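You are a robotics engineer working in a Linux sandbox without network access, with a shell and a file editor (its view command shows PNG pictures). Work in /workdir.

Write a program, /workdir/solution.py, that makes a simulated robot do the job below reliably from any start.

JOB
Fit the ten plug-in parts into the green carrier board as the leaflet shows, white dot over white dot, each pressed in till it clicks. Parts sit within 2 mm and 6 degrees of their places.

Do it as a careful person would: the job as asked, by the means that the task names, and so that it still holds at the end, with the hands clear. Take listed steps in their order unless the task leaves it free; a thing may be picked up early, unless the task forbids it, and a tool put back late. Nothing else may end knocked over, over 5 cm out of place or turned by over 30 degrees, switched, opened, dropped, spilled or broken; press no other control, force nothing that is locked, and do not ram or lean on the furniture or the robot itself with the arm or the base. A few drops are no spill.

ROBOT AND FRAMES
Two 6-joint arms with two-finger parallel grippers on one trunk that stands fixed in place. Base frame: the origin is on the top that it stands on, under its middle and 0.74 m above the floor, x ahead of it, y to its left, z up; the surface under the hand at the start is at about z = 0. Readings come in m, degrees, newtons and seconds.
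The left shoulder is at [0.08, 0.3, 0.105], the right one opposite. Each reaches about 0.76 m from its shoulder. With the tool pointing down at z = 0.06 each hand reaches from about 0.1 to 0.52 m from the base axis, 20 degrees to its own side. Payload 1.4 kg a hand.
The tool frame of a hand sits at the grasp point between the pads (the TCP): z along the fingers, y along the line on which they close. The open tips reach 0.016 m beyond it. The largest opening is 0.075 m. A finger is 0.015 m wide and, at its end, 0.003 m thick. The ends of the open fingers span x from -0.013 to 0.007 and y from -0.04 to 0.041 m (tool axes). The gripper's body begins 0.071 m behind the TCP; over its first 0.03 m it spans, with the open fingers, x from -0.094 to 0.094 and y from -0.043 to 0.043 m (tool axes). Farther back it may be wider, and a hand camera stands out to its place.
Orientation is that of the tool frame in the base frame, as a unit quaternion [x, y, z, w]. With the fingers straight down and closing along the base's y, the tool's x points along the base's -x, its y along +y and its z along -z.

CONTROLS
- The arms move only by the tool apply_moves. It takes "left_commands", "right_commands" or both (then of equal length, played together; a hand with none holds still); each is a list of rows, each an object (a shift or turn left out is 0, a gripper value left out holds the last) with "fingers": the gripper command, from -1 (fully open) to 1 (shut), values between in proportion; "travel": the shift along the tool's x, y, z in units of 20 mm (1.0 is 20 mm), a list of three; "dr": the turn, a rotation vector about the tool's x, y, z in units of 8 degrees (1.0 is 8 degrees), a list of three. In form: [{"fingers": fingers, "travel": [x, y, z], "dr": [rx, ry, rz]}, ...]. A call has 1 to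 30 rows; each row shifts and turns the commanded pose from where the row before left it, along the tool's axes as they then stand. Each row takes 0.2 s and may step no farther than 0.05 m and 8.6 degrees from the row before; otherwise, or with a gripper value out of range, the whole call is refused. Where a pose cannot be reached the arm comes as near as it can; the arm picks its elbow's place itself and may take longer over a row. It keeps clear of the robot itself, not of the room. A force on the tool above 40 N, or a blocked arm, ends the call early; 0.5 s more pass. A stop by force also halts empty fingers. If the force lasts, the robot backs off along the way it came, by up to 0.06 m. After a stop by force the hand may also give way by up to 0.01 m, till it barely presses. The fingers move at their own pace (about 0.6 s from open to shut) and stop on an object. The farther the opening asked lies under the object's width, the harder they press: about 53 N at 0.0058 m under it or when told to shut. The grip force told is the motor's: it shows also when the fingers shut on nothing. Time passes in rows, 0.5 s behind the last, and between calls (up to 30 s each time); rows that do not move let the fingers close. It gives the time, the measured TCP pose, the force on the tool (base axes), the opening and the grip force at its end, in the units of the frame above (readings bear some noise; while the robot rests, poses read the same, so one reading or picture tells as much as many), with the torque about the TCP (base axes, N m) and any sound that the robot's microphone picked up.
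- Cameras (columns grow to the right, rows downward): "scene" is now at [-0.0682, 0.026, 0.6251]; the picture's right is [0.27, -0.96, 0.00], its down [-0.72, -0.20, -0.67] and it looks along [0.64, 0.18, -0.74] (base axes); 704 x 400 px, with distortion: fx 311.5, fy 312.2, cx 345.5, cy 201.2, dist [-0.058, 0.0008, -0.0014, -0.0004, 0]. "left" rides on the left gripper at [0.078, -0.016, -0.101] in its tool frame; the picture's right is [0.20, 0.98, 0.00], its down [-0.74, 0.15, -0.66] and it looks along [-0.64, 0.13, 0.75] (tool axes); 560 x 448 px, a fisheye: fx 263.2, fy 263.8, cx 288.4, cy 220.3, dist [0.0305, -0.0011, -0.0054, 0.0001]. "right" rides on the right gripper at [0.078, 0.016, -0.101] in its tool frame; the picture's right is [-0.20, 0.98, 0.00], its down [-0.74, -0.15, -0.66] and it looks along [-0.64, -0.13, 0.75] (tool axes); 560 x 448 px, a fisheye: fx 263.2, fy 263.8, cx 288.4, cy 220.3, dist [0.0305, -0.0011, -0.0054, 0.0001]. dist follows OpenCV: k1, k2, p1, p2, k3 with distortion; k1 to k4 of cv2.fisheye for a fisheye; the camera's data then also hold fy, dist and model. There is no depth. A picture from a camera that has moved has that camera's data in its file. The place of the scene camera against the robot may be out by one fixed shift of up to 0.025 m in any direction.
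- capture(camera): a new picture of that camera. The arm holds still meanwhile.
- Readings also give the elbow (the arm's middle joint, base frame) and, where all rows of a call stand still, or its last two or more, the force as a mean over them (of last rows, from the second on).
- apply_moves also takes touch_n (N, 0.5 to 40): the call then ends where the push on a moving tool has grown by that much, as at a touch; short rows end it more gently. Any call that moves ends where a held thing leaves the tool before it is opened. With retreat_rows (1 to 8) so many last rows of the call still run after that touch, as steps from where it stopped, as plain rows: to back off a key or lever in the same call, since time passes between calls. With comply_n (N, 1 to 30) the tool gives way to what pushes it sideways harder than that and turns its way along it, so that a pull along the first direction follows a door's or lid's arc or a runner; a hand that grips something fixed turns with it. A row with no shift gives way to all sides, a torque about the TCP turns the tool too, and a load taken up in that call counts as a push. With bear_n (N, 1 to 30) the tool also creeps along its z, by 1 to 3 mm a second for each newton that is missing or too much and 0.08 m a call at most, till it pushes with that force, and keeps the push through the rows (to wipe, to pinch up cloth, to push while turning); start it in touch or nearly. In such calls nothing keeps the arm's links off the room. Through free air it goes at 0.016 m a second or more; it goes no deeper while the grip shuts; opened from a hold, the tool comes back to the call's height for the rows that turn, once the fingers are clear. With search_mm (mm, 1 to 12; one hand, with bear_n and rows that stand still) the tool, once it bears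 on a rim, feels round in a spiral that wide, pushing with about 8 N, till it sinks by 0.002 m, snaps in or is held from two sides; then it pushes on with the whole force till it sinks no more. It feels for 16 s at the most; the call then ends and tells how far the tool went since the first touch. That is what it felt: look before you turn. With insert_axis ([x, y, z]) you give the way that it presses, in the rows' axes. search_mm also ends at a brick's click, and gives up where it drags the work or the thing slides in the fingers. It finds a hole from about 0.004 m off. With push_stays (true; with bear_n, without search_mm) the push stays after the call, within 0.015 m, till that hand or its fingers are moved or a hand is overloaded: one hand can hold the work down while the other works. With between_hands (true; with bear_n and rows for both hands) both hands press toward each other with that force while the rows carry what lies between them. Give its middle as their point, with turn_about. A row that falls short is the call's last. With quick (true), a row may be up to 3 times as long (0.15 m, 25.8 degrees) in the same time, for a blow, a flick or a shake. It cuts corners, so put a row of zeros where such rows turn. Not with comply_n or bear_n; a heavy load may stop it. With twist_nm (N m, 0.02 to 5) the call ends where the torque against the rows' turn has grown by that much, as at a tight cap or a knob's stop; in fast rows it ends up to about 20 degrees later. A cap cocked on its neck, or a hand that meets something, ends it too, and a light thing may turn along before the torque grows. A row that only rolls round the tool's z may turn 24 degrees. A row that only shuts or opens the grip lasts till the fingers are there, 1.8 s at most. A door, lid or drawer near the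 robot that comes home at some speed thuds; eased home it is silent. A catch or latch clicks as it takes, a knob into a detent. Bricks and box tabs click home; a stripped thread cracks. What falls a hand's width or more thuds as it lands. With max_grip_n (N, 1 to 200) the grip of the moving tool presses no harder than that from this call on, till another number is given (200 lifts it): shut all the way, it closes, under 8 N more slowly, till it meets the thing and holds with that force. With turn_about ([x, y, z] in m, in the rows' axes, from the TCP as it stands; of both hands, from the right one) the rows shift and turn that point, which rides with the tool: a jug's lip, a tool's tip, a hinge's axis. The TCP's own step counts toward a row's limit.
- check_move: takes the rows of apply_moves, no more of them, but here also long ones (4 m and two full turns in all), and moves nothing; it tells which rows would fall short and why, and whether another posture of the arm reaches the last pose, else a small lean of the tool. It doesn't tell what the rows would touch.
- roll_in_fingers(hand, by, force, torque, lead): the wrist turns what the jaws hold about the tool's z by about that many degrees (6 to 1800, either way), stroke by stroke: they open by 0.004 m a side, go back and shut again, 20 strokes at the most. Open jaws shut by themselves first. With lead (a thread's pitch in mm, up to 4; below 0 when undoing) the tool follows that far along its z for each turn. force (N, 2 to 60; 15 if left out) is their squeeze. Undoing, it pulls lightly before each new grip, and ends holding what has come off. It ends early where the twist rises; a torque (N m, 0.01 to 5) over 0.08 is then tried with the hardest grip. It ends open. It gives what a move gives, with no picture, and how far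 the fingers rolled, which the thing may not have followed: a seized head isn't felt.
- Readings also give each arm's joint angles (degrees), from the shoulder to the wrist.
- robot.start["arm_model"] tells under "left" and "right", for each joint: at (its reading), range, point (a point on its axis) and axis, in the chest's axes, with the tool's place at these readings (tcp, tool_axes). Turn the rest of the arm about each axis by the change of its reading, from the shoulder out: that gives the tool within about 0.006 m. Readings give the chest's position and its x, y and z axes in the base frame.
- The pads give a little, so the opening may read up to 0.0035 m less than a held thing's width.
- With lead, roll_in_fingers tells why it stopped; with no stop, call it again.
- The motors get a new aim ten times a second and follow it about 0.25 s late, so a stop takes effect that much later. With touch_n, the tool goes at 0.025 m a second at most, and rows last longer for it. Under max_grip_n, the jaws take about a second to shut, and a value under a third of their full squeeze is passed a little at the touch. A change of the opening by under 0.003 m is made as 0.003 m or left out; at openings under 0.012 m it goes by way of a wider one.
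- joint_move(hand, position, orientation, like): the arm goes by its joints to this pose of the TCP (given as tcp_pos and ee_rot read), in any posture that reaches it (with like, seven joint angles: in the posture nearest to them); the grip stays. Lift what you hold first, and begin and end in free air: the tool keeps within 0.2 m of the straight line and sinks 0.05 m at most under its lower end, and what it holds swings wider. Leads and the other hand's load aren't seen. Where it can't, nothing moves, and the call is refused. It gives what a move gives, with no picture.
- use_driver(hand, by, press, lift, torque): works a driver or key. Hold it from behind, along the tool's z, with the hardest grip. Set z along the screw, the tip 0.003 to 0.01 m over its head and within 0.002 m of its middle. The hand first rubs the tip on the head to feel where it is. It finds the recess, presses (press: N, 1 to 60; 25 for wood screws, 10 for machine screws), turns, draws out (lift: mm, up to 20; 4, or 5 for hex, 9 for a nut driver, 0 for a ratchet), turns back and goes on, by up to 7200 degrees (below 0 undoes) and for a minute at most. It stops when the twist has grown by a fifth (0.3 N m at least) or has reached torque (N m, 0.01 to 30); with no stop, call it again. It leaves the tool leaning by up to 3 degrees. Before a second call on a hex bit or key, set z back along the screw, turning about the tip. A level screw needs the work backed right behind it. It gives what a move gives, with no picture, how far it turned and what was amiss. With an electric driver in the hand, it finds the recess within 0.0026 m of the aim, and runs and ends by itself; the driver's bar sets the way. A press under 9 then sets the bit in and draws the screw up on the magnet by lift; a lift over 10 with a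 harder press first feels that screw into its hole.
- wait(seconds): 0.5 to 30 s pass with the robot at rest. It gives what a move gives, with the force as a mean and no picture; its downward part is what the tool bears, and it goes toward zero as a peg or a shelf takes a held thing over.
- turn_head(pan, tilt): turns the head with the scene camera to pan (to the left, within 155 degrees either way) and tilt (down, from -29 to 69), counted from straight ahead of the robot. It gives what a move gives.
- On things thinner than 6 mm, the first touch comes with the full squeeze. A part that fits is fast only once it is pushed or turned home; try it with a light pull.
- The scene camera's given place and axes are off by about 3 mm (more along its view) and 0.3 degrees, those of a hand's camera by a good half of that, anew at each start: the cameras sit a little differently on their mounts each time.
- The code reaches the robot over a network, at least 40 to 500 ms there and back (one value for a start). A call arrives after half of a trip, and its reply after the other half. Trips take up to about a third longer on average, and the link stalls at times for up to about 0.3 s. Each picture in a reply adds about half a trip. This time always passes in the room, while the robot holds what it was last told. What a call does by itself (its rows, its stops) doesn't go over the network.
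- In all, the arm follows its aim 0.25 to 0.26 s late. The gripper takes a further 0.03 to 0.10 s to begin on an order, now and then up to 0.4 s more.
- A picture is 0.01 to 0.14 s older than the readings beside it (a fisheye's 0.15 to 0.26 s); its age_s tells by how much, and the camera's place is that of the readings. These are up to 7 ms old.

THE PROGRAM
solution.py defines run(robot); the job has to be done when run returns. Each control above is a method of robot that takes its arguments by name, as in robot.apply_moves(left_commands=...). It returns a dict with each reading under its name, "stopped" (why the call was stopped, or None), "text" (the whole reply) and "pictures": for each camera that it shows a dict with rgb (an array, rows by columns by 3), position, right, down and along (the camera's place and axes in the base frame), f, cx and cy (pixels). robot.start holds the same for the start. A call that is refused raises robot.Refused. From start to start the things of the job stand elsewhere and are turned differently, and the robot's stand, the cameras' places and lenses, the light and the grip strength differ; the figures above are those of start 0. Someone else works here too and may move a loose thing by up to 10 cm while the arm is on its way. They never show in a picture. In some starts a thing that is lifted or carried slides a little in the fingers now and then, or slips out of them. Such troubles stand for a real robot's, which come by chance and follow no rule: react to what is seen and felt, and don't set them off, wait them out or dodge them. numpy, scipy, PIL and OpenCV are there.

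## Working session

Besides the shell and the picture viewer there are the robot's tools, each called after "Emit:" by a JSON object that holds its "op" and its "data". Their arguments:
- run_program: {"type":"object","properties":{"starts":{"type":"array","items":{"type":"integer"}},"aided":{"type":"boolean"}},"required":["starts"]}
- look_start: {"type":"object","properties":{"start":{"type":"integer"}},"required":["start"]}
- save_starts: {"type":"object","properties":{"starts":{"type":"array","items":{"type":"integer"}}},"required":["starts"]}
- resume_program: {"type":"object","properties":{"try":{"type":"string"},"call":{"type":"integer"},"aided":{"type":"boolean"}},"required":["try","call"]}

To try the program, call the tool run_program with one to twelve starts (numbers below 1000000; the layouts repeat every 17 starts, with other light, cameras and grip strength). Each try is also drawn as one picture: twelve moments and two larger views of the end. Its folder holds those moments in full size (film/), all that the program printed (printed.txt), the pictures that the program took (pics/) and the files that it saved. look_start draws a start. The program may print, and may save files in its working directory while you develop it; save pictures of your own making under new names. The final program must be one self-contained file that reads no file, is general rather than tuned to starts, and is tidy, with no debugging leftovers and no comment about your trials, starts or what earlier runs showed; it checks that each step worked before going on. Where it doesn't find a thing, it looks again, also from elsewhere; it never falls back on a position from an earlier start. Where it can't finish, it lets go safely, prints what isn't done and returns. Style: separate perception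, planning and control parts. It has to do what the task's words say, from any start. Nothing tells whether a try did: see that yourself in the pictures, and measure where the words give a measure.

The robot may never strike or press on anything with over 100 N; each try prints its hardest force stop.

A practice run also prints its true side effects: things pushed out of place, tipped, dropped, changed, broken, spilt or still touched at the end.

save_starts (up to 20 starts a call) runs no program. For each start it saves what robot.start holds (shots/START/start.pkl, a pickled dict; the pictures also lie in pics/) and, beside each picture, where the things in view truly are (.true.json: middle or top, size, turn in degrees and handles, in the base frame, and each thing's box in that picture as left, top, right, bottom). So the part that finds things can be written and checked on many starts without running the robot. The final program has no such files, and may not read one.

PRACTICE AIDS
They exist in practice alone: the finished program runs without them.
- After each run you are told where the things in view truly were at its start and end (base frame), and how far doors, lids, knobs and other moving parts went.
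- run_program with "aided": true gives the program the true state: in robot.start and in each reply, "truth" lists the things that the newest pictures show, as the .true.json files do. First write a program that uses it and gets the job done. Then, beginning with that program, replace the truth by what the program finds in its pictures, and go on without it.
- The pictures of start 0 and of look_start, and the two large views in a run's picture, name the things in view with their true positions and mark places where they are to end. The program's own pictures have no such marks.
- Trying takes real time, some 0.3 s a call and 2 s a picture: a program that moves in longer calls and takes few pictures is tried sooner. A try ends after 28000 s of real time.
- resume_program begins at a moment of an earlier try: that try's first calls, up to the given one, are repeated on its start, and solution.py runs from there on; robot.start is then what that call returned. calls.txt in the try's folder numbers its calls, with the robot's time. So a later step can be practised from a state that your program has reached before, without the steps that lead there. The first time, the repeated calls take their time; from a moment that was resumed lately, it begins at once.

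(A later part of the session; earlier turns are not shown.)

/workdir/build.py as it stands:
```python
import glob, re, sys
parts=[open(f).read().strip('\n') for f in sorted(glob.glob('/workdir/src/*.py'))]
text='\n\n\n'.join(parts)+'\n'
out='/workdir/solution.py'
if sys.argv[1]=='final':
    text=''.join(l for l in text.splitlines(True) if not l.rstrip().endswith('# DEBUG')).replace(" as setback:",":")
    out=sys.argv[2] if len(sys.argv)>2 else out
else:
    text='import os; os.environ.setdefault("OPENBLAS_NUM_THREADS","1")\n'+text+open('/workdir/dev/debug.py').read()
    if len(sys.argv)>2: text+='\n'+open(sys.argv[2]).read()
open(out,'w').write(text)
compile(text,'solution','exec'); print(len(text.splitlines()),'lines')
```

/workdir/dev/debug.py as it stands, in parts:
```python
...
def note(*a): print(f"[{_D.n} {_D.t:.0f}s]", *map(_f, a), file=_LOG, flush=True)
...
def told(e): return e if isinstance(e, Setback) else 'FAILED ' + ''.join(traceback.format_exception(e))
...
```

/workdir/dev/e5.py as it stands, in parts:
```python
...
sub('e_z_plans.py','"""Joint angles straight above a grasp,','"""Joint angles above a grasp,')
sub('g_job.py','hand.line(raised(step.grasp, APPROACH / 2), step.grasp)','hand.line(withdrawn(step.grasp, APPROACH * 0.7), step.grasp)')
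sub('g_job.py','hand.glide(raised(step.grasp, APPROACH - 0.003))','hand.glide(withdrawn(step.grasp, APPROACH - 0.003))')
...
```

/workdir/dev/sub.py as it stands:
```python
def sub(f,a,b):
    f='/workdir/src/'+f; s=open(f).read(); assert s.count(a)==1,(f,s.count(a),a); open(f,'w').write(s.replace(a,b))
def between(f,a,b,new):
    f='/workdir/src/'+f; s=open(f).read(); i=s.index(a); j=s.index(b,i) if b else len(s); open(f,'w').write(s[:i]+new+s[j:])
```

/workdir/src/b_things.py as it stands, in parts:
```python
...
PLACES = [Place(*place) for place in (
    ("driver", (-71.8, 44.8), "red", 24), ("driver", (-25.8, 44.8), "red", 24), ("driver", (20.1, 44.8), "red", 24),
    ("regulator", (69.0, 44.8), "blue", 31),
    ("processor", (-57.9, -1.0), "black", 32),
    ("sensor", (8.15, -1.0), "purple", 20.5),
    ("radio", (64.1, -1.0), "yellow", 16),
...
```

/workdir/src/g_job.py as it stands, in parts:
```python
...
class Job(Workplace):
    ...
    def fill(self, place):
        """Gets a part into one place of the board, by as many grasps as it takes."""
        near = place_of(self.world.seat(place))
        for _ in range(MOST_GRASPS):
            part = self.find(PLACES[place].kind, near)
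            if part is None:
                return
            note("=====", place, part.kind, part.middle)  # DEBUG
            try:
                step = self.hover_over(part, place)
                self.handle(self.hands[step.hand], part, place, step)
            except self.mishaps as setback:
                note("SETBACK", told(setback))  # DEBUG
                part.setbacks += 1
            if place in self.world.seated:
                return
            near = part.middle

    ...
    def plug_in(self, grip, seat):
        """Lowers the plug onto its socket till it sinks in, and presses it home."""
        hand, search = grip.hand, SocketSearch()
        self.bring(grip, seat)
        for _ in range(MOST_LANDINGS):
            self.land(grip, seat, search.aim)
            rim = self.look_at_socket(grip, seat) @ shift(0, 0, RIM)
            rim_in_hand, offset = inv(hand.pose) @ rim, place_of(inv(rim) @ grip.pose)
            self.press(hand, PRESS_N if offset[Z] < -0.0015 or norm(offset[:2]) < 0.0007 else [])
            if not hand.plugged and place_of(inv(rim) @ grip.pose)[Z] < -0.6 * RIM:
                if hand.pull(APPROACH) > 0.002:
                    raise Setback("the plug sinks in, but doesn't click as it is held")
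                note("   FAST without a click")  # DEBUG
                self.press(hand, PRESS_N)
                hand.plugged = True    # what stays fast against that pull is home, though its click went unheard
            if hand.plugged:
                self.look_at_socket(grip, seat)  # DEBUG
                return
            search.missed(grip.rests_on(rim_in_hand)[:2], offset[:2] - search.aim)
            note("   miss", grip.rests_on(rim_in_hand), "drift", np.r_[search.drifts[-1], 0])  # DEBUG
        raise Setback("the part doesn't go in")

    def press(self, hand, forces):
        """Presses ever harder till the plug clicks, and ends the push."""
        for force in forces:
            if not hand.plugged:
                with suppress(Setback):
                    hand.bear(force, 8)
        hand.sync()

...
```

View /workdir/runs/044_start243/film.png

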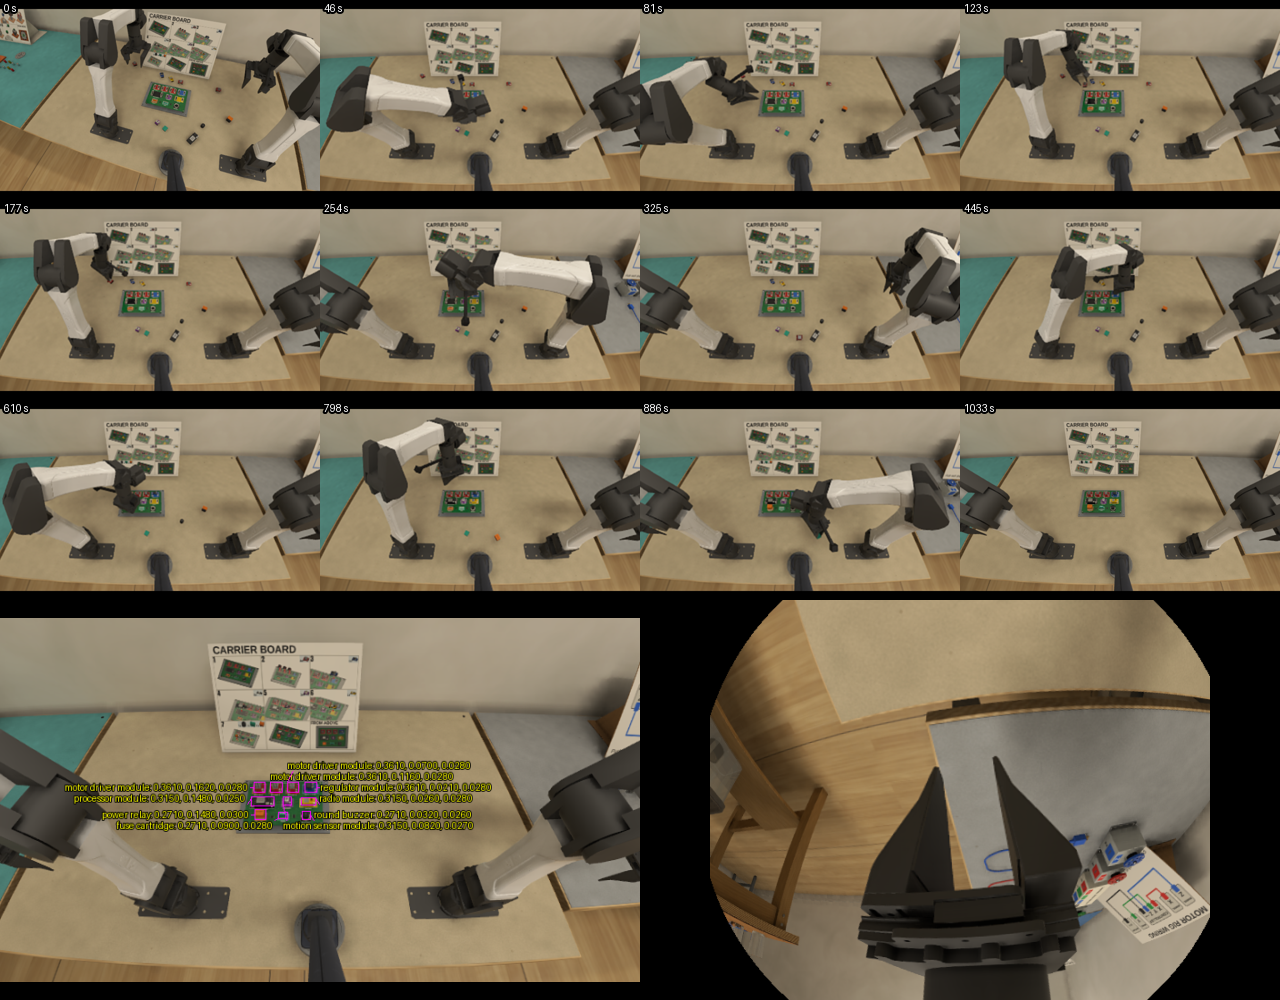

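Emit:
{"op": "run_program", "data": {"starts": [247,248,249,250,251,252,253,254]}}

```text
start 247: the program ran to its end; ended at 1099 s after 573 calls; force stops 0; side effects: none; picture: runs/045_start247/film.png
truly, at the start (base frame, m): motor driver module middle [0.221, -0.091, 0.011], turned -28.0 degrees; motor driver module middle [0.359, 0.269, 0.011], turned 36.0 degrees; motor driver module middle [0.387, -0.085, 0.011], turned 87.0 degrees; regulator module middle [0.446, 0.12, 0.01], turned 133.0 degrees; processor module middle [0.172, 0.069, 0.007], turned -127.0 degrees; motion sensor module middle [0.438, 0.254, 0.009], turned -14.0 degrees; radio module middle [0.198, -0.161, 0.01], turned 27.0 degrees; power relay middle [0.283, -0.137, 0.009], turned -93.0 degrees; fuse cartridge middle [0.451, 0.196, 0.005], turned 95.0 degrees; round buzzer middle [0.389, -0.151, 0.009], turned 37.0 degrees; leaflet middle [0.611, 0.09, 0.133], turned -90.0 degrees
truly, at the end (base frame, m): motor driver module middle [0.361, 0.07, 0.028], turned -91.0 degrees; motor driver module middle [0.361, 0.162, 0.028], turned -90.0 degrees; motor driver module middle [0.361, 0.116, 0.028], turned -90.0 degrees; regulator module middle [0.361, 0.021, 0.028], turned -90.0 degrees; processor module middle [0.315, 0.148, 0.025], turned -90.0 degrees; motion sensor module middle [0.315, 0.082, 0.027], turned -90.0 degrees; radio module middle [0.315, 0.026, 0.028], turned -90.0 degrees; power relay middle [0.271, 0.148, 0.03], turned -90.0 degrees; fuse cartridge middle [0.271, 0.09, 0.028], turned 90.0 degrees; round buzzer middle [0.271, 0.032, 0.026], turned -54.0 degrees
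All ten parts are fitted.

start 248: the program ran to its end; ended at 902 s after 523 calls; force stops 0; side effects: none; picture: runs/045_start248/film.png
truly, at the start (base frame, m): motor driver module middle [0.181, 0.077, 0.011], turned -55.0 degrees; motor driver module middle [0.303, 0.172, 0.011], turned -66.0 degrees; motor driver module middle [0.45, -0.176, 0.011], turned 142.0 degrees; regulator module middle [0.37, 0.18, 0.01], turned -175.0 degrees; processor module middle [0.299, -0.372, 0.007], turned -59.0 degrees; motion sensor module middle [0.438, -0.031, 0.009], turned -177.0 degrees; radio module middle [0.297, -0.206, 0.01], turned -143.0 degrees; power relay middle [0.379, -0.225, 0.009], turned -36.0 degrees; fuse cartridge middle [0.076, 0.141, 0.005], turned 16.0 degrees; round buzzer middle [0.096, -0.025, 0.009], turned -5.0 degrees; leaflet middle [0.608, 0.029, 0.133], turned -91.0 degrees
truly, at the end (base frame, m): motor driver module middle [0.361, 0.016, 0.028], turned -90.0 degrees; motor driver module middle [0.361, 0.062, 0.028], turned -90.0 degrees; motor driver module middle [0.361, -0.03, 0.028], turned -90.0 degrees; regulator module middle [0.361, -0.079, 0.028], turned -91.0 degrees; processor module middle [0.315, 0.048, 0.025], turned -90.0 degrees; motion sensor module middle [0.315, -0.018, 0.027], turned -90.0 degrees; radio module middle [0.315, -0.074, 0.028], turned -90.0 degrees; power relay middle [0.271, 0.048, 0.03], turned -90.0 degrees; fuse cartridge middle [0.271, -0.01, 0.028], turned -90.0 degrees; round buzzer middle [0.271, -0.068, 0.026], turned 177.0 degrees
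All ten parts are fitted.

start 249: the program ran to its end; ended at 1042 s after 559 calls; force stops 0; side effects: none; picture: runs/045_start249/film.png
truly, at the start (base frame, m): motor driver module middle [0.16, 0.248, 0.011], turned 167.0 degrees; motor driver module middle [0.359, -0.07, 0.011], turned 149.0 degrees; regulator module middle [0.106, 0.19, 0.01], turned -162.0 degrees; processor module middle [0.274, -0.131, 0.007], turned 21.0 degrees; motion sensor module middle [0.258, 0.297, 0.009], turned -131.0 degrees; radio module middle [0.135, -0.16, 0.01], turned 26.0 degrees; power relay middle [0.368, 0.274, 0.009], turned -78.0 degrees; fuse cartridge middle [0.4, 0.342, 0.005], turned -34.0 degrees; round buzzer middle [0.353, -0.167, 0.009], turned -136.0 degrees; leaflet middle [0.529, 0.057, 0.133], turned -95.0 degrees
truly, at the end (base frame, m): motor driver module middle [0.311, 0.162, 0.028], turned -90.0 degrees; motor driver module middle [0.311, 0.07, 0.028], turned -90.0 degrees; motor driver module middle [0.311, 0.116, 0.028], turned -90.0 degrees; regulator module middle [0.311, 0.021, 0.028], turned -90.0 degrees; processor module middle [0.265, 0.148, 0.025], turned -90.0 degrees; motion sensor module middle [0.265, 0.082, 0.027], turned -90.0 degrees; radio module middle [0.265, 0.026, 0.028], turned -90.0 degrees; power relay middle [0.221, 0.148, 0.03], turned -90.0 degrees; fuse cartridge middle [0.221, 0.09, 0.028], turned 91.0 degrees; round buzzer middle [0.221, 0.032, 0.026], turned -34.0 degrees
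All ten parts are fitted.

start 250: the program ran to its end; ended at 857 s after 530 calls; force stops 0; side effects: none; picture: runs/045_start250/film.png
truly, at the start (base frame, m): motor driver module middle [0.165, -0.133, 0.011], turned 42.0 degrees; motor driver module middle [0.459, -0.119, 0.011], turned 161.0 degrees; motor driver module middle [0.169, -0.016, 0.011], turned -81.0 degrees; regulator module middle [0.45, 0.242, 0.01], turned -129.0 degrees; processor module middle [0.295, -0.361, 0.007], turned 6.0 degrees; motion sensor module middle [0.105, 0.034, 0.009], turned -28.0 degrees; radio module middle [0.188, 0.078, 0.01], turned 115.0 degrees; power relay middle [0.148, -0.225, 0.009], turned -34.0 degrees; fuse cartridge middle [0.325, 0.093, 0.005], turned -115.0 degrees; round buzzer middle [0.299, -0.245, 0.009], turned 61.0 degrees; leaflet middle [0.596, -0.039, 0.133], turned -88.0 degrees
truly, at the end (base frame, m): motor driver module middle [0.361, -0.08, 0.028], turned -90.0 degrees; motor driver module middle [0.361, 0.012, 0.028], turned -90.0 degrees; motor driver module middle [0.361, -0.034, 0.028], turned -90.0 degrees; regulator module middle [0.361, -0.129, 0.028], turned -90.0 degrees; processor module middle [0.315, -0.002, 0.025], turned -90.0 degrees; motion sensor module middle [0.315, -0.068, 0.027], turned -90.0 degrees; radio module middle [0.315, -0.124, 0.028], turned -90.0 degrees; power relay middle [0.271, -0.002, 0.03], turned 90.0 degrees; fuse cartridge middle [0.271, -0.06, 0.028], turned 90.0 degrees; round buzzer middle [0.271, -0.118, 0.026], turned 180.0 degrees
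All ten parts are fitted.

start 251: the program ran to its end; ended at 834 s after 497 calls; force stops 0; side effects: none; picture: runs/045_start251/film.png
truly, at the start (base frame, m): motor driver module middle [0.183, 0.09, 0.011], turned 87.0 degrees; motor driver module middle [0.337, 0.396, 0.011], turned 83.0 degrees; motor driver module middle [0.337, -0.082, 0.011], turned 106.0 degrees; regulator module middle [0.229, 0.392, 0.01], turned -48.0 degrees; processor module middle [0.461, 0.091, 0.007], turned 139.0 degrees; motion sensor module middle [0.243, 0.291, 0.009], turned 69.0 degrees; radio module middle [0.446, -0.067, 0.01], turned -139.0 degrees; power relay middle [0.308, 0.272, 0.009], turned 90.0 degrees; fuse cartridge middle [0.173, 0.207, 0.005], turned 36.0 degrees; round buzzer middle [0.376, -0.159, 0.009], turned -177.0 degrees; leaflet middle [0.615, 0.143, 0.133], turned -89.0 degrees
truly, at the end (base frame, m): motor driver module middle [0.361, 0.166, 0.028], turned -90.0 degrees; motor driver module middle [0.361, 0.212, 0.028], turned -90.0 degrees; motor driver module middle [0.361, 0.12, 0.028], turned -90.0 degrees; regulator module middle [0.361, 0.071, 0.028], turned -90.0 degrees; processor module middle [0.315, 0.198, 0.025], turned -90.0 degrees; motion sensor module middle [0.315, 0.132, 0.027], turned -90.0 degrees; radio module middle [0.315, 0.076, 0.028], turned -90.0 degrees; power relay middle [0.271, 0.198, 0.03], turned 90.0 degrees; fuse cartridge middle [0.271, 0.14, 0.028], turned 90.0 degrees; round buzzer middle [0.271, 0.082, 0.026], turned -148.0 degrees
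All ten parts are fitted.

start 252: the program ran to its end; ended at 909 s after 546 calls; force stops 0; side effects: none; picture: runs/045_start252/film.png
truly, at the start (base frame, m): motor driver module middle [0.479, 0.135, 0.011], turned -23.0 degrees; motor driver module middle [0.365, 0.292, 0.011], turned -27.0 degrees; motor driver module middle [0.243, -0.244, 0.011], turned 74.0 degrees; regulator module middle [0.47, 0.209, 0.01], turned -19.0 degrees; processor module middle [0.408, -0.13, 0.007], turned 40.0 degrees; motion sensor module middle [0.431, 0.059, 0.009], turned 155.0 degrees; radio module middle [0.298, -0.109, 0.01], turned 99.0 degrees; power relay middle [0.167, 0.016, 0.009], turned -125.0 degrees; fuse cartridge middle [0.264, 0.314, 0.005], turned -133.0 degrees; round buzzer middle [0.391, -0.192, 0.009], turned 137.0 degrees; leaflet middle [0.617, 0.062, 0.133], turned -89.0 degrees
truly, at the end (base frame, m): motor driver module middle [0.361, 0.162, 0.028], turned -90.0 degrees; motor driver module middle [0.361, 0.116, 0.028], turned -90.0 degrees; motor driver module middle [0.361, 0.07, 0.028], turned -90.0 degrees; regulator module middle [0.361, 0.021, 0.028], turned -90.0 degrees; processor module middle [0.315, 0.148, 0.025], turned -90.0 degrees; motion sensor module middle [0.315, 0.082, 0.027], turned -90.0 degrees; radio module middle [0.315, 0.026, 0.028], turned -90.0 degrees; power relay middle [0.271, 0.148, 0.03], turned -91.0 degrees; fuse cartridge middle [0.271, 0.09, 0.028], turned -90.0 degrees; round buzzer middle [0.271, 0.032, 0.026], turned -73.0 degrees
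All ten parts are fitted.

start 253: the program ran to its end; ended at 982 s after 536 calls; force stops 0; side effects: none; picture: runs/045_start253/film.png
truly, at the start (base frame, m): motor driver module middle [0.373, 0.151, 0.011], turned -126.0 degrees; motor driver module middle [0.178, 0.192, 0.011], turned 121.0 degrees; motor driver module middle [0.418, -0.226, 0.011], turned 111.0 degrees; regulator module middle [0.34, 0.315, 0.01], turned -137.0 degrees; processor module middle [0.222, -0.142, 0.007], turned 84.0 degrees; motion sensor module middle [0.475, 0.013, 0.009], turned -29.0 degrees; radio module middle [0.174, 0.014, 0.01], turned -78.0 degrees; power relay middle [0.443, -0.114, 0.009], turned -23.0 degrees; fuse cartridge middle [0.462, 0.232, 0.005], turned -24.0 degrees; round buzzer middle [0.194, -0.053, 0.009], turned 62.0 degrees; leaflet middle [0.611, -0.01, 0.133], turned -90.0 degrees
truly, at the end (base frame, m): motor driver module middle [0.361, 0.062, 0.028], turned -90.0 degrees; motor driver module middle [0.361, -0.03, 0.028], turned -91.0 degrees; motor driver module middle [0.361, 0.016, 0.028], turned -91.0 degrees; regulator module middle [0.361, -0.079, 0.028], turned -90.0 degrees; processor module middle [0.315, 0.048, 0.025], turned -90.0 degrees; motion sensor module middle [0.315, -0.018, 0.027], turned -90.0 degrees; radio module middle [0.315, -0.074, 0.028], turned -90.0 degrees; power relay middle [0.271, 0.048, 0.03], turned -90.0 degrees; fuse cartridge middle [0.271, -0.01, 0.028], turned -90.0 degrees; round buzzer middle [0.271, -0.068, 0.026], turned -148.0 degrees
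All ten parts are fitted.

start 254: the program ran to its end; ended at 1005 s after 592 calls; force stops 0; side effects: none; picture: runs/045_start254/film.png
truly, at the start (base frame, m): motor driver module middle [0.438, 0.311, 0.011], turned 48.0 degrees; motor driver module middle [0.465, 0.243, 0.011], turned 140.0 degrees; motor driver module middle [0.244, -0.13, 0.011], turned -21.0 degrees; regulator module middle [0.323, 0.415, 0.01], turned -80.0 degrees; processor module middle [0.253, -0.243, 0.007], turned -153.0 degrees; motion sensor module middle [0.198, 0.221, 0.009], turned -74.0 degrees; radio module middle [0.449, -0.121, 0.01], turned -90.0 degrees; power relay middle [0.157, 0.027, 0.009], turned 102.0 degrees; fuse cartridge middle [0.423, -0.003, 0.005], turned 111.0 degrees; round buzzer middle [0.37, -0.074, 0.009], turned 125.0 degrees; leaflet middle [0.611, 0.09, 0.133], turned -90.0 degrees
truly, at the end (base frame, m): motor driver module middle [0.361, 0.116, 0.028], turned -90.0 degrees; motor driver module middle [0.361, 0.162, 0.028], turned -90.0 degrees; motor driver module middle [0.361, 0.07, 0.028], turned -90.0 degrees; regulator module middle [0.361, 0.021, 0.028], turned -90.0 degrees; processor module middle [0.315, 0.148, 0.025], turned -90.0 degrees; motion sensor module middle [0.315, 0.082, 0.027], turned -90.0 degrees; radio module middle [0.315, 0.026, 0.028], turned -90.0 degrees; power relay middle [0.271, 0.148, 0.03], turned -90.0 degrees; fuse cartridge middle [0.271, 0.09, 0.028], turned 90.0 degrees; round buzzer middle [0.271, 0.032, 0.026], turned 94.0 degrees
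All ten parts are fitted.
```

```bash
cd /workdir; ls runs/044_start243; head -c 1200 runs/044_start243/calls.txt; echo; for d in runs/044_* runs/045_*; do echo "$(basename $d) snap $(grep -c snap $d/calls.txt) left $(grep -c 'left the tool' $d/calls.txt) thud $(grep -c thud $d/calls.txt) pop $(grep -c pop $d/calls.txt) stop $(grep -c stopped $d/calls.txt) refused $(grep -ci refus $d/calls.txt) $(cat $d/printed.txt | head -3)"; done; df -h /workdir | tail -1
```

```text
calls.txt
film
film.png
pics
printed.txt
solution.py
1 0.8 s joint_move
2 6.0 s apply_moves
3 6.9 s joint_move
4 12.3 s apply_moves
5 13.6 s turn_head
6 13.8 s capture
7 21.9 s apply_moves
8 23.1 s apply_moves
9 23.9 s joint_move
10 24.1 s capture
11 39.3 s apply_moves
12 40.2 s joint_move
13 40.3 s capture
14 46.2 s apply_moves
15 46.3 s capture
16 53.9 s apply_moves
17 56.4 s apply_moves
18 57.2 s joint_move
19 57.3 s capture
20 64.9 s apply_moves
21 65.1 s capture
22 72.2 s apply_moves
23 73.1 s joint_move
24 73.2 s capture
25 80.6 s apply_moves
26 80.7 s check_move
27 87.4 s apply_moves
28 89.8 s apply_moves
29 90.7 s joint_move
30 90.8 s capture
31 93.3 s apply_moves
32 93.4 s check_move
33 94.4 s apply_moves
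34 95.9 s apply_moves
35 97.1 s apply_moves
36 98.3 s apply_moves
37 99.8 s apply_moves
38 99.9 s capture
39 106.9 s apply_moves
40 108.5 s apply_moves
41 109.4 s joint_move
42 109.5 s capture
43 111.0 s apply_moves
44 112.1 s apply_moves
45 113.6 s apply_moves
46 115.2 s apply_moves
47 116.5 s apply_moves
48 116.7 s check_move
49 123.3 s apply_moves
50 127.2 s apply_moves
51 128.0 s joint_move
52 128.1 s capture
53 129.7 s apply_moves
54 129.8 s check_move
55 130.8 s apply_moves
56 132.2 s apply_moves
57 133.3 s apply_move
044_start238 snap 0 left 0 thud 0 pop 0 stop 0 refused 0 All ten parts are fitted.
044_start239 snap 0 left 0 thud 0 pop 0 stop 0 refused 0 All ten parts are fitted.
044_start240 snap 0 left 0 thud 0 pop 0 stop 0 refused 0 All ten parts are fitted.
044_start241 snap 0 left 0 thud 0 pop 0 stop 0 refused 0 All ten parts are fitted.
044_start242 snap 0 left 0 thud 0 pop 0 stop 0 refused 0 All ten parts are fitted.
044_start243 snap 0 left 0 thud 0 pop 0 stop 0 refused 0 All ten parts are fitted.
044_start244 snap 0 left 0 thud 0 pop 0 stop 0 refused 0 All ten parts are fitted.
044_start245 snap 0 left 0 thud 0 pop 0 stop 0 refused 0 All ten parts are fitted.
044_start246 snap 0 left 0 thud 0 pop 0 stop 0 refused 0 All ten parts are fitted.
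045_start247 snap 0 left 0 thud 0 pop 0 stop 0 refused 0 All ten parts are fitted.
045_start248 snap 0 left 0 thud 0 pop 0 stop 0 refused 0 All ten parts are fitted.
045_start249 snap 0 left 0 thud 0 pop 0 stop 0 refused 0 All ten parts are fitted.
045_start250 snap 0 left 0 thud 0 pop 0 stop 0 refused 0 All ten parts are fitted.
045_start251 snap 0 left 0 thud 0 pop 0 stop 0 refused 0 All ten parts are fitted.
045_start252 snap 0 left 0 thud 0 pop 0 stop 0 refused 0 All ten parts are fitted.
045_start253 snap 0 left 0 thud 0 pop 0 stop 0 refused 0 All ten parts are fitted.
045_start254 snap 0 left 0 thud 0 pop 0 stop 0 refused 0 All ten parts are fitted.
/dev/vda        252G  8.1G   74G  10% /
```

```bash
cd /workdir/dev; python - <<'EOF'
from sub import sub
sub('g_job.py', '''            except self.mishaps as setback:
                note("SETBACK", told(setback))  # DEBUG
                part.setbacks += 1
''', '''            except self.mishaps as mishap:
                note("SETBACK", told(mishap))  # DEBUG
                print(f"Setback with the {PLACES[place].kind}: {mishap}")
                part.setbacks += 1
''')
sub('g_job.py', '''                hand.plugged = True    # what stays fast against that pull is home, though its click went unheard
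''', '''                if not hand.plugged:
                    print(f"The {grip.part.kind} is fast against a pull, though its click wasn't heard.")
                hand.plugged = True
''')
EOF
cd ..; python build.py dev; sed -n '/def plug_in/,/def land/p' src/g_job.py
```

```text
2623 lines
    def plug_in(self, grip, seat):
        """Lowers the plug onto its socket till it sinks in, and presses it home."""
        hand, search = grip.hand, SocketSearch()
        self.bring(grip, seat)
        for _ in range(MOST_LANDINGS):
            self.land(grip, seat, search.aim)
            rim = self.look_at_socket(grip, seat) @ shift(0, 0, RIM)
            rim_in_hand, offset = inv(hand.pose) @ rim, place_of(inv(rim) @ grip.pose)
            self.press(hand, PRESS_N if offset[Z] < -0.0015 or norm(offset[:2]) < 0.0007 else [])
            if not hand.plugged and place_of(inv(rim) @ grip.pose)[Z] < -0.6 * RIM:
                if hand.pull(APPROACH) > 0.002:
                    raise Setback("the plug sinks in, but doesn't click as it is held")
                note("   FAST without a click")  # DEBUG
                self.press(hand, PRESS_N)
                if not hand.plugged:
                    print(f"The {grip.part.kind} is fast against a pull, though its click wasn't heard.")
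                hand.plugged = True
            if hand.plugged:
                self.look_at_socket(grip, seat)  # DEBUG
                return
            search.missed(grip.rests_on(rim_in_hand)[:2], offset[:2] - search.aim)
            note("   miss", grip.rests_on(rim_in_hand), "drift", np.r_[search.drifts[-1], 0])  # DEBUG
        raise Setback("the part doesn't go in")

    def press(self, hand, forces):
        """Presses ever harder till the plug clicks, and ends the push."""
        for force in forces:
            if not hand.plugged:
                with suppress(Setback):
                    hand.bear(force, 8)
        hand.sync()

    def land(self, grip, seat, offset):
```

Emit:
{"op": "run_program", "data": {"starts": [1003,1004,1005,1006,1007,1008,1009,1010,1011,1012,1013,1014], "aided": true}}

```text
start 1003: the program ran to its end; ended at 832 s after 513 calls; force stops 0; side effects: none; picture: runs/046_start1003/film.png
truly, at the start (base frame, m): motor driver module middle [0.454, 0.183, 0.011], turned 81.0 degrees; motor driver module middle [0.312, 0.427, 0.011], turned -140.0 degrees; motor driver module middle [0.205, -0.064, 0.011], turned 59.0 degrees; regulator module middle [0.136, 0.222, 0.01], turned 90.0 degrees; processor module middle [0.298, 0.009, 0.007], turned 168.0 degrees; motion sensor module middle [0.09, 0.462, 0.009], turned 8.0 degrees; radio module middle [0.188, 0.226, 0.01], turned -91.0 degrees; power relay middle [0.156, 0.295, 0.009], turned 177.0 degrees; fuse cartridge middle [0.359, 0.343, 0.005], turned 67.0 degrees; round buzzer middle [0.46, 0.044, 0.009], turned -158.0 degrees; leaflet middle [0.599, 0.219, 0.133], turned -93.0 degrees
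truly, at the end (base frame, m): motor driver module middle [0.361, 0.262, 0.028], turned -89.0 degrees; motor driver module middle [0.361, 0.216, 0.028], turned -90.0 degrees; motor driver module middle [0.361, 0.17, 0.028], turned -90.0 degrees; regulator module middle [0.361, 0.121, 0.028], turned -90.0 degrees; processor module middle [0.315, 0.248, 0.025], turned -90.0 degrees; motion sensor module middle [0.315, 0.182, 0.027], turned -90.0 degrees; radio module middle [0.315, 0.126, 0.028], turned -90.0 degrees; power relay middle [0.271, 0.248, 0.03], turned 90.0 degrees; fuse cartridge middle [0.271, 0.19, 0.028], turned 90.0 degrees; round buzzer middle [0.271, 0.132, 0.026], turned -67.0 degrees
Setback with the driver: the part isn't where it was seen
Setback with the driver: the plug sinks in, but doesn't click as it is held
All ten parts are fitted.
{'SETBACK': 2, ' miss ': 3}
real 589 waiting 306 cpu 83 MB 315 calls 513 sim 831.5

start 1004: the program ran to its end; ended at 978 s after 598 calls; force stops 0; side effects: none; picture: runs/046_start1004/film.png
truly, at the start (base frame, m): motor driver module middle [0.328, 0.174, 0.011], turned 88.0 degrees; motor driver module middle [0.148, 0.246, 0.011], turned -128.0 degrees; motor driver module middle [0.281, -0.234, 0.011], turned -136.0 degrees; regulator module middle [0.08, -0.028, 0.01], turned -45.0 degrees; processor module middle [0.342, -0.29, 0.007], turned 20.0 degrees; motion sensor module middle [0.375, -0.139, 0.009], turned -56.0 degrees; radio module middle [0.413, -0.021, 0.01], turned 116.0 degrees; power relay middle [0.364, -0.206, 0.009], turned 20.0 degrees; fuse cartridge middle [0.397, 0.037, 0.005], turned 106.0 degrees; round buzzer middle [0.203, -0.193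, 0.009], turned -145.0 degrees; leaflet middle [0.551, 0.002, 0.133], turned -88.0 degrees
truly, at the end (base frame, m): motor driver module middle [0.311, 0.062, 0.028], turned -90.0 degrees; motor driver module middle [0.311, -0.03, 0.028], turned -90.0 degrees; motor driver module middle [0.311, 0.016, 0.028], turned -90.0 degrees; regulator module middle [0.311, -0.079, 0.028], turned -90.0 degrees; processor module middle [0.265, 0.048, 0.025], turned -90.0 degrees; motion sensor module middle [0.265, -0.018, 0.027], turned -90.0 degrees; radio module middle [0.265, -0.074, 0.028], turned -90.0 degrees; power relay middle [0.221, 0.048, 0.03], turned 90.0 degrees; fuse cartridge middle [0.221, -0.01, 0.028], turned -90.0 degrees; round buzzer middle [0.221, -0.068, 0.026], turned -176.0 degrees
All ten parts are fitted.
{' miss ': 3, '40 N': 1}
real 694 waiting 342 cpu 110 MB 320 calls 598 sim 978.3

start 1005: the program ran to its end; ended at 747 s after 465 calls; force stops 0; side effects: none; picture: runs/046_start1005/film.png
truly, at the start (base frame, m): motor driver module middle [0.291, 0.455, 0.011], turned 102.0 degrees; motor driver module middle [0.16, 0.228, 0.011], turned -16.0 degrees; motor driver module middle [0.072, 0.114, 0.011], turned -62.0 degrees; regulator module middle [0.463, 0.439, 0.01], turned -69.0 degrees; processor module middle [0.134, 0.447, 0.007], turned -33.0 degrees; motion sensor module middle [0.103, 0.57, 0.009], turned 53.0 degrees; radio module middle [0.174, 0.003, 0.01], turned -177.0 degrees; power relay middle [0.456, 0.208, 0.009], turned -12.0 degrees; fuse cartridge middle [0.482, 0.493, 0.005], turned -63.0 degrees; round buzzer middle [0.415, 0.105, 0.009], turned 65.0 degrees; leaflet middle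 [0.613, 0.294, 0.133], turned -89.0 degrees
truly, at the end (base frame, m): motor driver module middle [0.361, 0.362, 0.028], turned -90.0 degrees; motor driver module middle [0.361, 0.316, 0.028], turned -90.0 degrees; motor driver module middle [0.361, 0.27, 0.028], turned -90.0 degrees; regulator module middle [0.361, 0.221, 0.028], turned -90.0 degrees; processor module middle [0.315, 0.348, 0.025], turned -90.0 degrees; motion sensor module middle [0.315, 0.282, 0.027], turned -90.0 degrees; radio module middle [0.315, 0.226, 0.028], turned -90.0 degrees; power relay middle [0.271, 0.348, 0.03], turned 89.0 degrees; fuse cartridge middle [0.271, 0.29, 0.028], turned 90.0 degrees; round buzzer middle [0.271, 0.232, 0.026], turned 97.0 degrees
All ten parts are fitted.
{' miss ': 4}
real 457 waiting 270 cpu 58 MB 319 calls 465 sim 747.0

start 1006: the program ran to its end; ended at 963 s after 586 calls; force stops 0; side effects: none; picture: runs/046_start1006/film.png
truly, at the start (base frame, m): motor driver module middle [0.421, 0.38, 0.011], turned -156.0 degrees; motor driver module middle [0.119, 0.133, 0.011], turned 112.0 degrees; motor driver module middle [0.416, -0.091, 0.011], turned 100.0 degrees; regulator module middle [0.299, 0.334, 0.01], turned -69.0 degrees; processor module middle [0.121, -0.133, 0.007], turned 94.0 degrees; motion sensor module middle [0.159, 0.214, 0.009], turned 79.0 degrees; radio module middle [0.35, 0.266, 0.01], turned 77.0 degrees; power relay middle [0.168, 0.054, 0.009], turned 115.0 degrees; round buzzer middle [0.204, -0.061, 0.009], turned 90.0 degrees; leaflet middle [0.612, 0.07, 0.133], turned -90.0 degrees
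truly, at the end (base frame, m): motor driver module middle [0.361, 0.162, 0.028], turned -90.0 degrees; motor driver module middle [0.361, 0.07, 0.028], turned -90.0 degrees; motor driver module middle [0.361, 0.116, 0.028], turned -90.0 degrees; regulator module middle [0.361, 0.021, 0.028], turned -90.0 degrees; processor module middle [0.315, 0.148, 0.025], turned -90.0 degrees; motion sensor module middle [0.315, 0.082, 0.027], turned -90.0 degrees; radio module middle [0.315, 0.026, 0.028], turned -90.0 degrees; power relay middle [0.271, 0.148, 0.03], turned -90.0 degrees; fuse cartridge middle [0.271, 0.09, 0.028], turned -90.0 degrees; round buzzer middle [0.271, 0.032, 0.026], turned 60.0 degrees
All ten parts are fitted.
{' miss ': 4}
real 695 waiting 342 cpu 111 MB 313 calls 586 sim 963.2

start 1007: the program ran to its end; ended at 912 s after 535 calls; force stops 0; side effects: none; picture: runs/046_start1007/film.png
truly, at the start (base frame, m): motor driver module middle [0.438, 0.19, 0.011], turned 96.0 degrees; motor driver module middle [0.183, 0.24, 0.011], turned -175.0 degrees; motor driver module middle [0.424, -0.142, 0.011], turned 36.0 degrees; regulator module middle [0.333, -0.093, 0.01], turned -92.0 degrees; processor module middle [0.175, 0.006, 0.007], turned 48.0 degrees; motion sensor module middle [0.418, 0.323, 0.009], turned -1.0 degrees; radio module middle [0.138, -0.179, 0.01], turned -37.0 degrees; power relay middle [0.436, 0.083, 0.009], turned -44.0 degrees; fuse cartridge middle [0.362, 0.237, 0.005], turned 78.0 degrees; round buzzer middle [0.236, -0.108, 0.009], turned 26.0 degrees; leaflet middle [0.594, 0.005, 0.133], turned -96.0 degrees
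truly, at the end (base frame, m): motor driver module middle [0.361, 0.162, 0.028], turned -90.0 degrees; motor driver module middle [0.361, 0.116, 0.028], turned -90.0 degrees; motor driver module middle [0.361, 0.07, 0.028], turned -90.0 degrees; regulator module middle [0.361, 0.021, 0.028], turned -90.0 degrees; processor module middle [0.315, 0.148, 0.025], turned -90.0 degrees; motion sensor module middle [0.315, 0.082, 0.027], turned -90.0 degrees; radio module middle [0.315, 0.026, 0.028], turned -90.0 degrees; power relay middle [0.271, 0.148, 0.03], turned 90.0 degrees; fuse cartridge middle [0.271, 0.09, 0.028], turned -90.0 degrees; round buzzer middle [0.271, 0.032, 0.026], turned 87.0 degrees
All ten parts are fitted.
{' miss ': 1}
real 663 waiting 320 cpu 105 MB 329 calls 535 sim 912.0

start 1008: the program ran to its end; ended at 1336 s after 749 calls; force stops 0; side effects: none; picture: runs/046_start1008/film.png
truly, at the start (base frame, m): motor driver module middle [0.445, 0.041, 0.011], turned 91.0 degrees; motor driver module middle [0.514, 0.354, 0.011], turned 39.0 degrees; motor driver module middle [0.447, -0.179, 0.011], turned -94.0 degrees; regulator module middle [0.467, 0.16, 0.01], turned -159.0 degrees; processor module middle [0.131, -0.074, 0.007], turned -33.0 degrees; motion sensor module middle [0.162, 0.102, 0.009], turned -27.0 degrees; radio module middle [0.452, 0.098, 0.01], turned -148.0 degrees; power relay middle [0.272, -0.238, 0.009], turned 60.0 degrees; fuse cartridge middle [0.143, 0.059, 0.005], turned -27.0 degrees; round buzzer middle [0.204, -0.112, 0.009], turned -62.0 degrees; leaflet middle [0.611, 0.09, 0.133], turned -90.0 degrees
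truly, at the end (base frame, m): motor driver module middle [0.361, 0.162, 0.028], turned -90.0 degrees; motor driver module middle [0.361, 0.116, 0.028], turned -90.0 degrees; motor driver module middle [0.361, 0.07, 0.028], turned -90.0 degrees; regulator module middle [0.361, 0.021, 0.028], turned -90.0 degrees; processor module middle [0.315, 0.148, 0.025], turned -90.0 degrees; motion sensor module middle [0.315, 0.082, 0.027], turned -90.0 degrees; radio module middle [0.315, 0.026, 0.028], turned -90.0 degrees; power relay middle [0.271, 0.148, 0.03], turned -90.0 degrees; fuse cartridge middle [0.271, 0.09, 0.028], turned 89.0 degrees; round buzzer middle [0.271, 0.032, 0.026], turned 87.0 degrees
Setback with the radio: the part isn't where it was seen
Setback with the fuse: a pose is out of reach
All ten parts are fitted.
{'SETBACK': 2, ' miss ': 7, 'FAILED': 1}
real 787 waiting 447 cpu 124 MB 315 calls 749 sim 1336.0

start 1009: the program ran to its end; ended at 968 s after 499 calls; force stops 0; side effects: none; picture: runs/046_start1009/film.png
truly, at the start (base frame, m): motor driver module middle [0.129, -0.169, 0.011], turned -113.0 degrees; motor driver module middle [0.385, 0.164, 0.011], turned -126.0 degrees; motor driver module middle [0.198, -0.15, 0.011], turned -30.0 degrees; regulator module middle [0.125, 0.209, 0.01], turned 67.0 degrees; processor module middle [0.171, -0.015, 0.007], turned -165.0 degrees; motion sensor module middle [0.264, 0.21, 0.009], turned 171.0 degrees; radio module middle [0.477, -0.104, 0.01], turned 108.0 degrees; power relay middle [0.236, -0.28, 0.009], turned 17.0 degrees; fuse cartridge middle [0.143, 0.124, 0.005], turned 72.0 degrees; round buzzer middle [0.221, -0.22, 0.009], turned 50.0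 degrees; leaflet middle [0.617, -0.009, 0.133], turned -90.0 degrees
truly, at the end (base frame, m): motor driver module middle [0.361, -0.03, 0.028], turned -90.0 degrees; motor driver module middle [0.361, 0.062, 0.028], turned -89.0 degrees; motor driver module middle [0.361, 0.016, 0.028], turned -90.0 degrees; regulator module middle [0.361, -0.079, 0.028], turned -90.0 degrees; processor module middle [0.315, 0.048, 0.025], turned -90.0 degrees; motion sensor module middle [0.315, -0.018, 0.027], turned -90.0 degrees; radio module middle [0.315, -0.074, 0.028], turned -90.0 degrees; power relay middle [0.271, 0.048, 0.03], turned 90.0 degrees; fuse cartridge middle [0.271, -0.01, 0.028], turned -90.0 degrees; round buzzer middle [0.271, -0.068, 0.026], turned 23.0 degrees
All ten parts are fitted.
{' miss ': 1, '40 N': 1}
real 626 waiting 318 cpu 94 MB 338 calls 499 sim 968.1

start 1010: the program ran to its end; ended at 1019 s after 610 calls; force stops 0; side effects: none; picture: runs/046_start1010/film.png
truly, at the start (base frame, m): motor driver module middle [0.284, 0.17, 0.011], turned -119.0 degrees; motor driver module middle [0.102, 0.169, 0.011], turned -100.0 degrees; motor driver module middle [0.379, -0.23, 0.011], turned 154.0 degrees; regulator module middle [0.16, -0.04, 0.01], turned 28.0 degrees; processor module middle [0.439, -0.183, 0.007], turned -64.0 degrees; motion sensor module middle [0.472, 0.266, 0.009], turned 94.0 degrees; radio module middle [0.264, -0.295, 0.01], turned 169.0 degrees; power relay middle [0.318, -0.276, 0.009], turned 121.0 degrees; fuse cartridge middle [0.445, 0.115, 0.005], turned 96.0 degrees; round buzzer middle [0.268, -0.22, 0.009], turned 124.0 degrees; leaflet middle [0.605, -0.07, 0.133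], turned -88.0 degrees
truly, at the end (base frame, m): motor driver module middle [0.361, 0.062, 0.028], turned -90.0 degrees; motor driver module middle [0.361, -0.03, 0.028], turned -90.0 degrees; motor driver module middle [0.361, 0.016, 0.028], turned -90.0 degrees; regulator module middle [0.361, -0.079, 0.028], turned -90.0 degrees; processor module middle [0.315, 0.048, 0.025], turned -90.0 degrees; motion sensor module middle [0.315, -0.018, 0.027], turned -90.0 degrees; radio module middle [0.315, -0.074, 0.028], turned -90.0 degrees; power relay middle [0.271, 0.048, 0.03], turned -90.0 degrees; fuse cartridge middle [0.271, -0.01, 0.028], turned 90.0 degrees; round buzzer middle [0.271, -0.068, 0.026], turned -26.0 degrees
All ten parts are fitted.
{' miss ': 2, '40 N': 1}
real 722 waiting 352 cpu 122 MB 325 calls 610 sim 1018.6

start 1011: the program ran to its end; ended at 1019 s after 565 calls; force stops 0; side effects: none; picture: runs/046_start1011/film.png
truly, at the start (base frame, m): motor driver module middle [0.299, 0.547, 0.011], turned 99.0 degrees; motor driver module middle [0.421, 0.313, 0.011], turned 31.0 degrees; motor driver module middle [0.307, 0.093, 0.011], turned -92.0 degrees; regulator module middle [0.119, 0.448, 0.01], turned 84.0 degrees; processor module middle [0.349, 0.019, 0.007], turned -58.0 degrees; motion sensor module middle [0.326, 0.599, 0.009], turned 85.0 degrees; radio module middle [0.188, 0.219, 0.01], turned 110.0 degrees; power relay middle [0.122, 0.078, 0.009], turned 67.0 degrees; fuse cartridge middle [0.454, 0.248, 0.005], turned -33.0 degrees; round buzzer middle [0.364, 0.115, 0.009], turned 113.0 degrees; leaflet middle [0.61, 0.315, 0.133], turned -92.0 degrees
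truly, at the end (base frame, m): motor driver module middle [0.361, 0.27, 0.028], turned -90.0 degrees; motor driver module middle [0.361, 0.316, 0.028], turned -90.0 degrees; motor driver module middle [0.361, 0.362, 0.028], turned -90.0 degrees; regulator module middle [0.361, 0.221, 0.028], turned -90.0 degrees; processor module middle [0.315, 0.348, 0.025], turned -90.0 degrees; motion sensor module middle [0.315, 0.282, 0.027], turned -90.0 degrees; radio module middle [0.315, 0.226, 0.028], turned -90.0 degrees; power relay middle [0.271, 0.348, 0.03], turned -90.0 degrees; fuse cartridge middle [0.271, 0.29, 0.028], turned 90.0 degrees; round buzzer middle [0.271, 0.232, 0.026], turned -99.0 degrees
Setback with the driver: the plug sinks in, but doesn't click as it is held
Setback with the driver: the part isn't where it was seen
All ten parts are fitted.
{'SETBACK': 2, ' miss ': 1, '40 N': 1}
real 678 waiting 353 cpu 109 MB 315 calls 565 sim 1019.3

start 1012: the program ran to its end; ended at 866 s after 579 calls; force stops 0; side effects: none; picture: runs/046_start1012/film.png
truly, at the start (base frame, m): motor driver module middle [0.221, -0.091, 0.011], turned -28.0 degrees; motor driver module middle [0.359, 0.269, 0.011], turned 36.0 degrees; motor driver module middle [0.387, -0.085, 0.011], turned 87.0 degrees; regulator module middle [0.446, 0.12, 0.01], turned 133.0 degrees; processor module middle [0.172, 0.069, 0.007], turned -127.0 degrees; motion sensor module middle [0.438, 0.254, 0.009], turned -14.0 degrees; radio module middle [0.198, -0.161, 0.01], turned 27.0 degrees; power relay middle [0.283, -0.137, 0.009], turned -93.0 degrees; fuse cartridge middle [0.451, 0.196, 0.005], turned 95.0 degrees; round buzzer middle [0.389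, -0.151, 0.009], turned 37.0 degrees; leaflet middle [0.611, 0.09, 0.133], turned -90.0 degrees
truly, at the end (base frame, m): motor driver module middle [0.361, 0.07, 0.028], turned -91.0 degrees; motor driver module middle [0.361, 0.162, 0.028], turned -90.0 degrees; motor driver module middle [0.361, 0.116, 0.028], turned -90.0 degrees; regulator module middle [0.361, 0.021, 0.028], turned -91.0 degrees; processor module middle [0.315, 0.148, 0.025], turned -90.0 degrees; motion sensor module middle [0.315, 0.082, 0.027], turned -90.0 degrees; radio module middle [0.315, 0.026, 0.028], turned -90.0 degrees; power relay middle [0.271, 0.148, 0.03], turned 89.0 degrees; fuse cartridge middle [0.271, 0.09, 0.028], turned 90.0 degrees; round buzzer middle [0.271, 0.032, 0.026], turned 98.0 degrees
Setback with the regulator: the fingers don't get down to the part
All ten parts are fitted.
{'SETBACK': 1, ' miss ': 5, '40 N': 1}
real 624 waiting 323 cpu 92 MB 323 calls 579 sim 865.6

start 1013: the program ran to its end; ended at 1091 s after 592 calls; force stops 0; side effects: none; picture: runs/046_start1013/film.png
truly, at the start (base frame, m): motor driver module middle [0.181, 0.077, 0.011], turned -55.0 degrees; motor driver module middle [0.303, 0.172, 0.011], turned -66.0 degrees; motor driver module middle [0.45, -0.176, 0.011], turned 142.0 degrees; regulator module middle [0.37, 0.18, 0.01], turned -175.0 degrees; processor module middle [0.299, -0.372, 0.007], turned -59.0 degrees; motion sensor module middle [0.438, -0.031, 0.009], turned -177.0 degrees; radio module middle [0.297, -0.206, 0.01], turned -143.0 degrees; power relay middle [0.379, -0.225, 0.009], turned -36.0 degrees; fuse cartridge middle [0.076, 0.141, 0.005], turned 16.0 degrees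; round buzzer middle [0.096, -0.025, 0.009], turned -5.0 degrees; leaflet middle [0.608, 0.029, 0.133], turned -91.0 degrees
truly, at the end (base frame, m): motor driver module middle [0.361, 0.016, 0.028], turned -90.0 degrees; motor driver module middle [0.361, 0.062, 0.028], turned -90.0 degrees; motor driver module middle [0.361, -0.03, 0.028], turned -90.0 degrees; regulator module middle [0.361, -0.079, 0.028], turned -90.0 degrees; processor module middle [0.315, 0.048, 0.025], turned -90.0 degrees; motion sensor module middle [0.315, -0.018, 0.027], turned -90.0 degrees; radio module middle [0.315, -0.074, 0.028], turned -90.0 degrees; power relay middle [0.271, 0.048, 0.03], turned -90.0 degrees; fuse cartridge middle [0.271, -0.01, 0.028], turned -90.0 degrees; round buzzer middle [0.271, -0.068, 0.026], turned 85.0 degrees
All ten parts are fitted.
{' miss ': 4, '40 N': 2}
real 679 waiting 366 cpu 96 MB 325 calls 592 sim 1090.3

start 1014: the program ran to its end; ended at 1016 s after 629 calls; force stops 0; side effects: none; picture: runs/046_start1014/film.png
truly, at the start (base frame, m): motor driver module middle [0.16, 0.248, 0.011], turned 167.0 degrees; motor driver module middle [0.359, -0.07, 0.011], turned 149.0 degrees; regulator module middle [0.106, 0.19, 0.01], turned -162.0 degrees; processor module middle [0.274, -0.131, 0.007], turned 21.0 degrees; motion sensor module middle [0.258, 0.297, 0.009], turned -131.0 degrees; radio module middle [0.135, -0.16, 0.01], turned 26.0 degrees; power relay middle [0.368, 0.274, 0.009], turned -78.0 degrees; fuse cartridge middle [0.4, 0.342, 0.005], turned -34.0 degrees; round buzzer middle [0.353, -0.167, 0.009], turned -136.0 degrees; leaflet middle [0.529, 0.057, 0.133], turned -95.0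 degrees
truly, at the end (base frame, m): motor driver module middle [0.311, 0.162, 0.028], turned -89.0 degrees; motor driver module middle [0.311, 0.07, 0.028], turned -90.0 degrees; motor driver module middle [0.311, 0.116, 0.028], turned -89.0 degrees; regulator module middle [0.311, 0.021, 0.028], turned -90.0 degrees; processor module middle [0.265, 0.148, 0.025], turned -90.0 degrees; motion sensor module middle [0.265, 0.082, 0.027], turned -90.0 degrees; radio module middle [0.265, 0.026, 0.028], turned -90.0 degrees; power relay middle [0.221, 0.148, 0.03], turned -90.0 degrees; fuse cartridge middle [0.221, 0.09, 0.028], turned 90.0 degrees; round buzzer middle [0.221, 0.032, 0.026], turned 13.0 degrees
Setback with the radio: the fingers don't get down to the part
All ten parts are fitted.
{'SETBACK': 1, ' miss ': 5}
real 660 waiting 358 cpu 98 MB 312 calls 629 sim 1015.9
```

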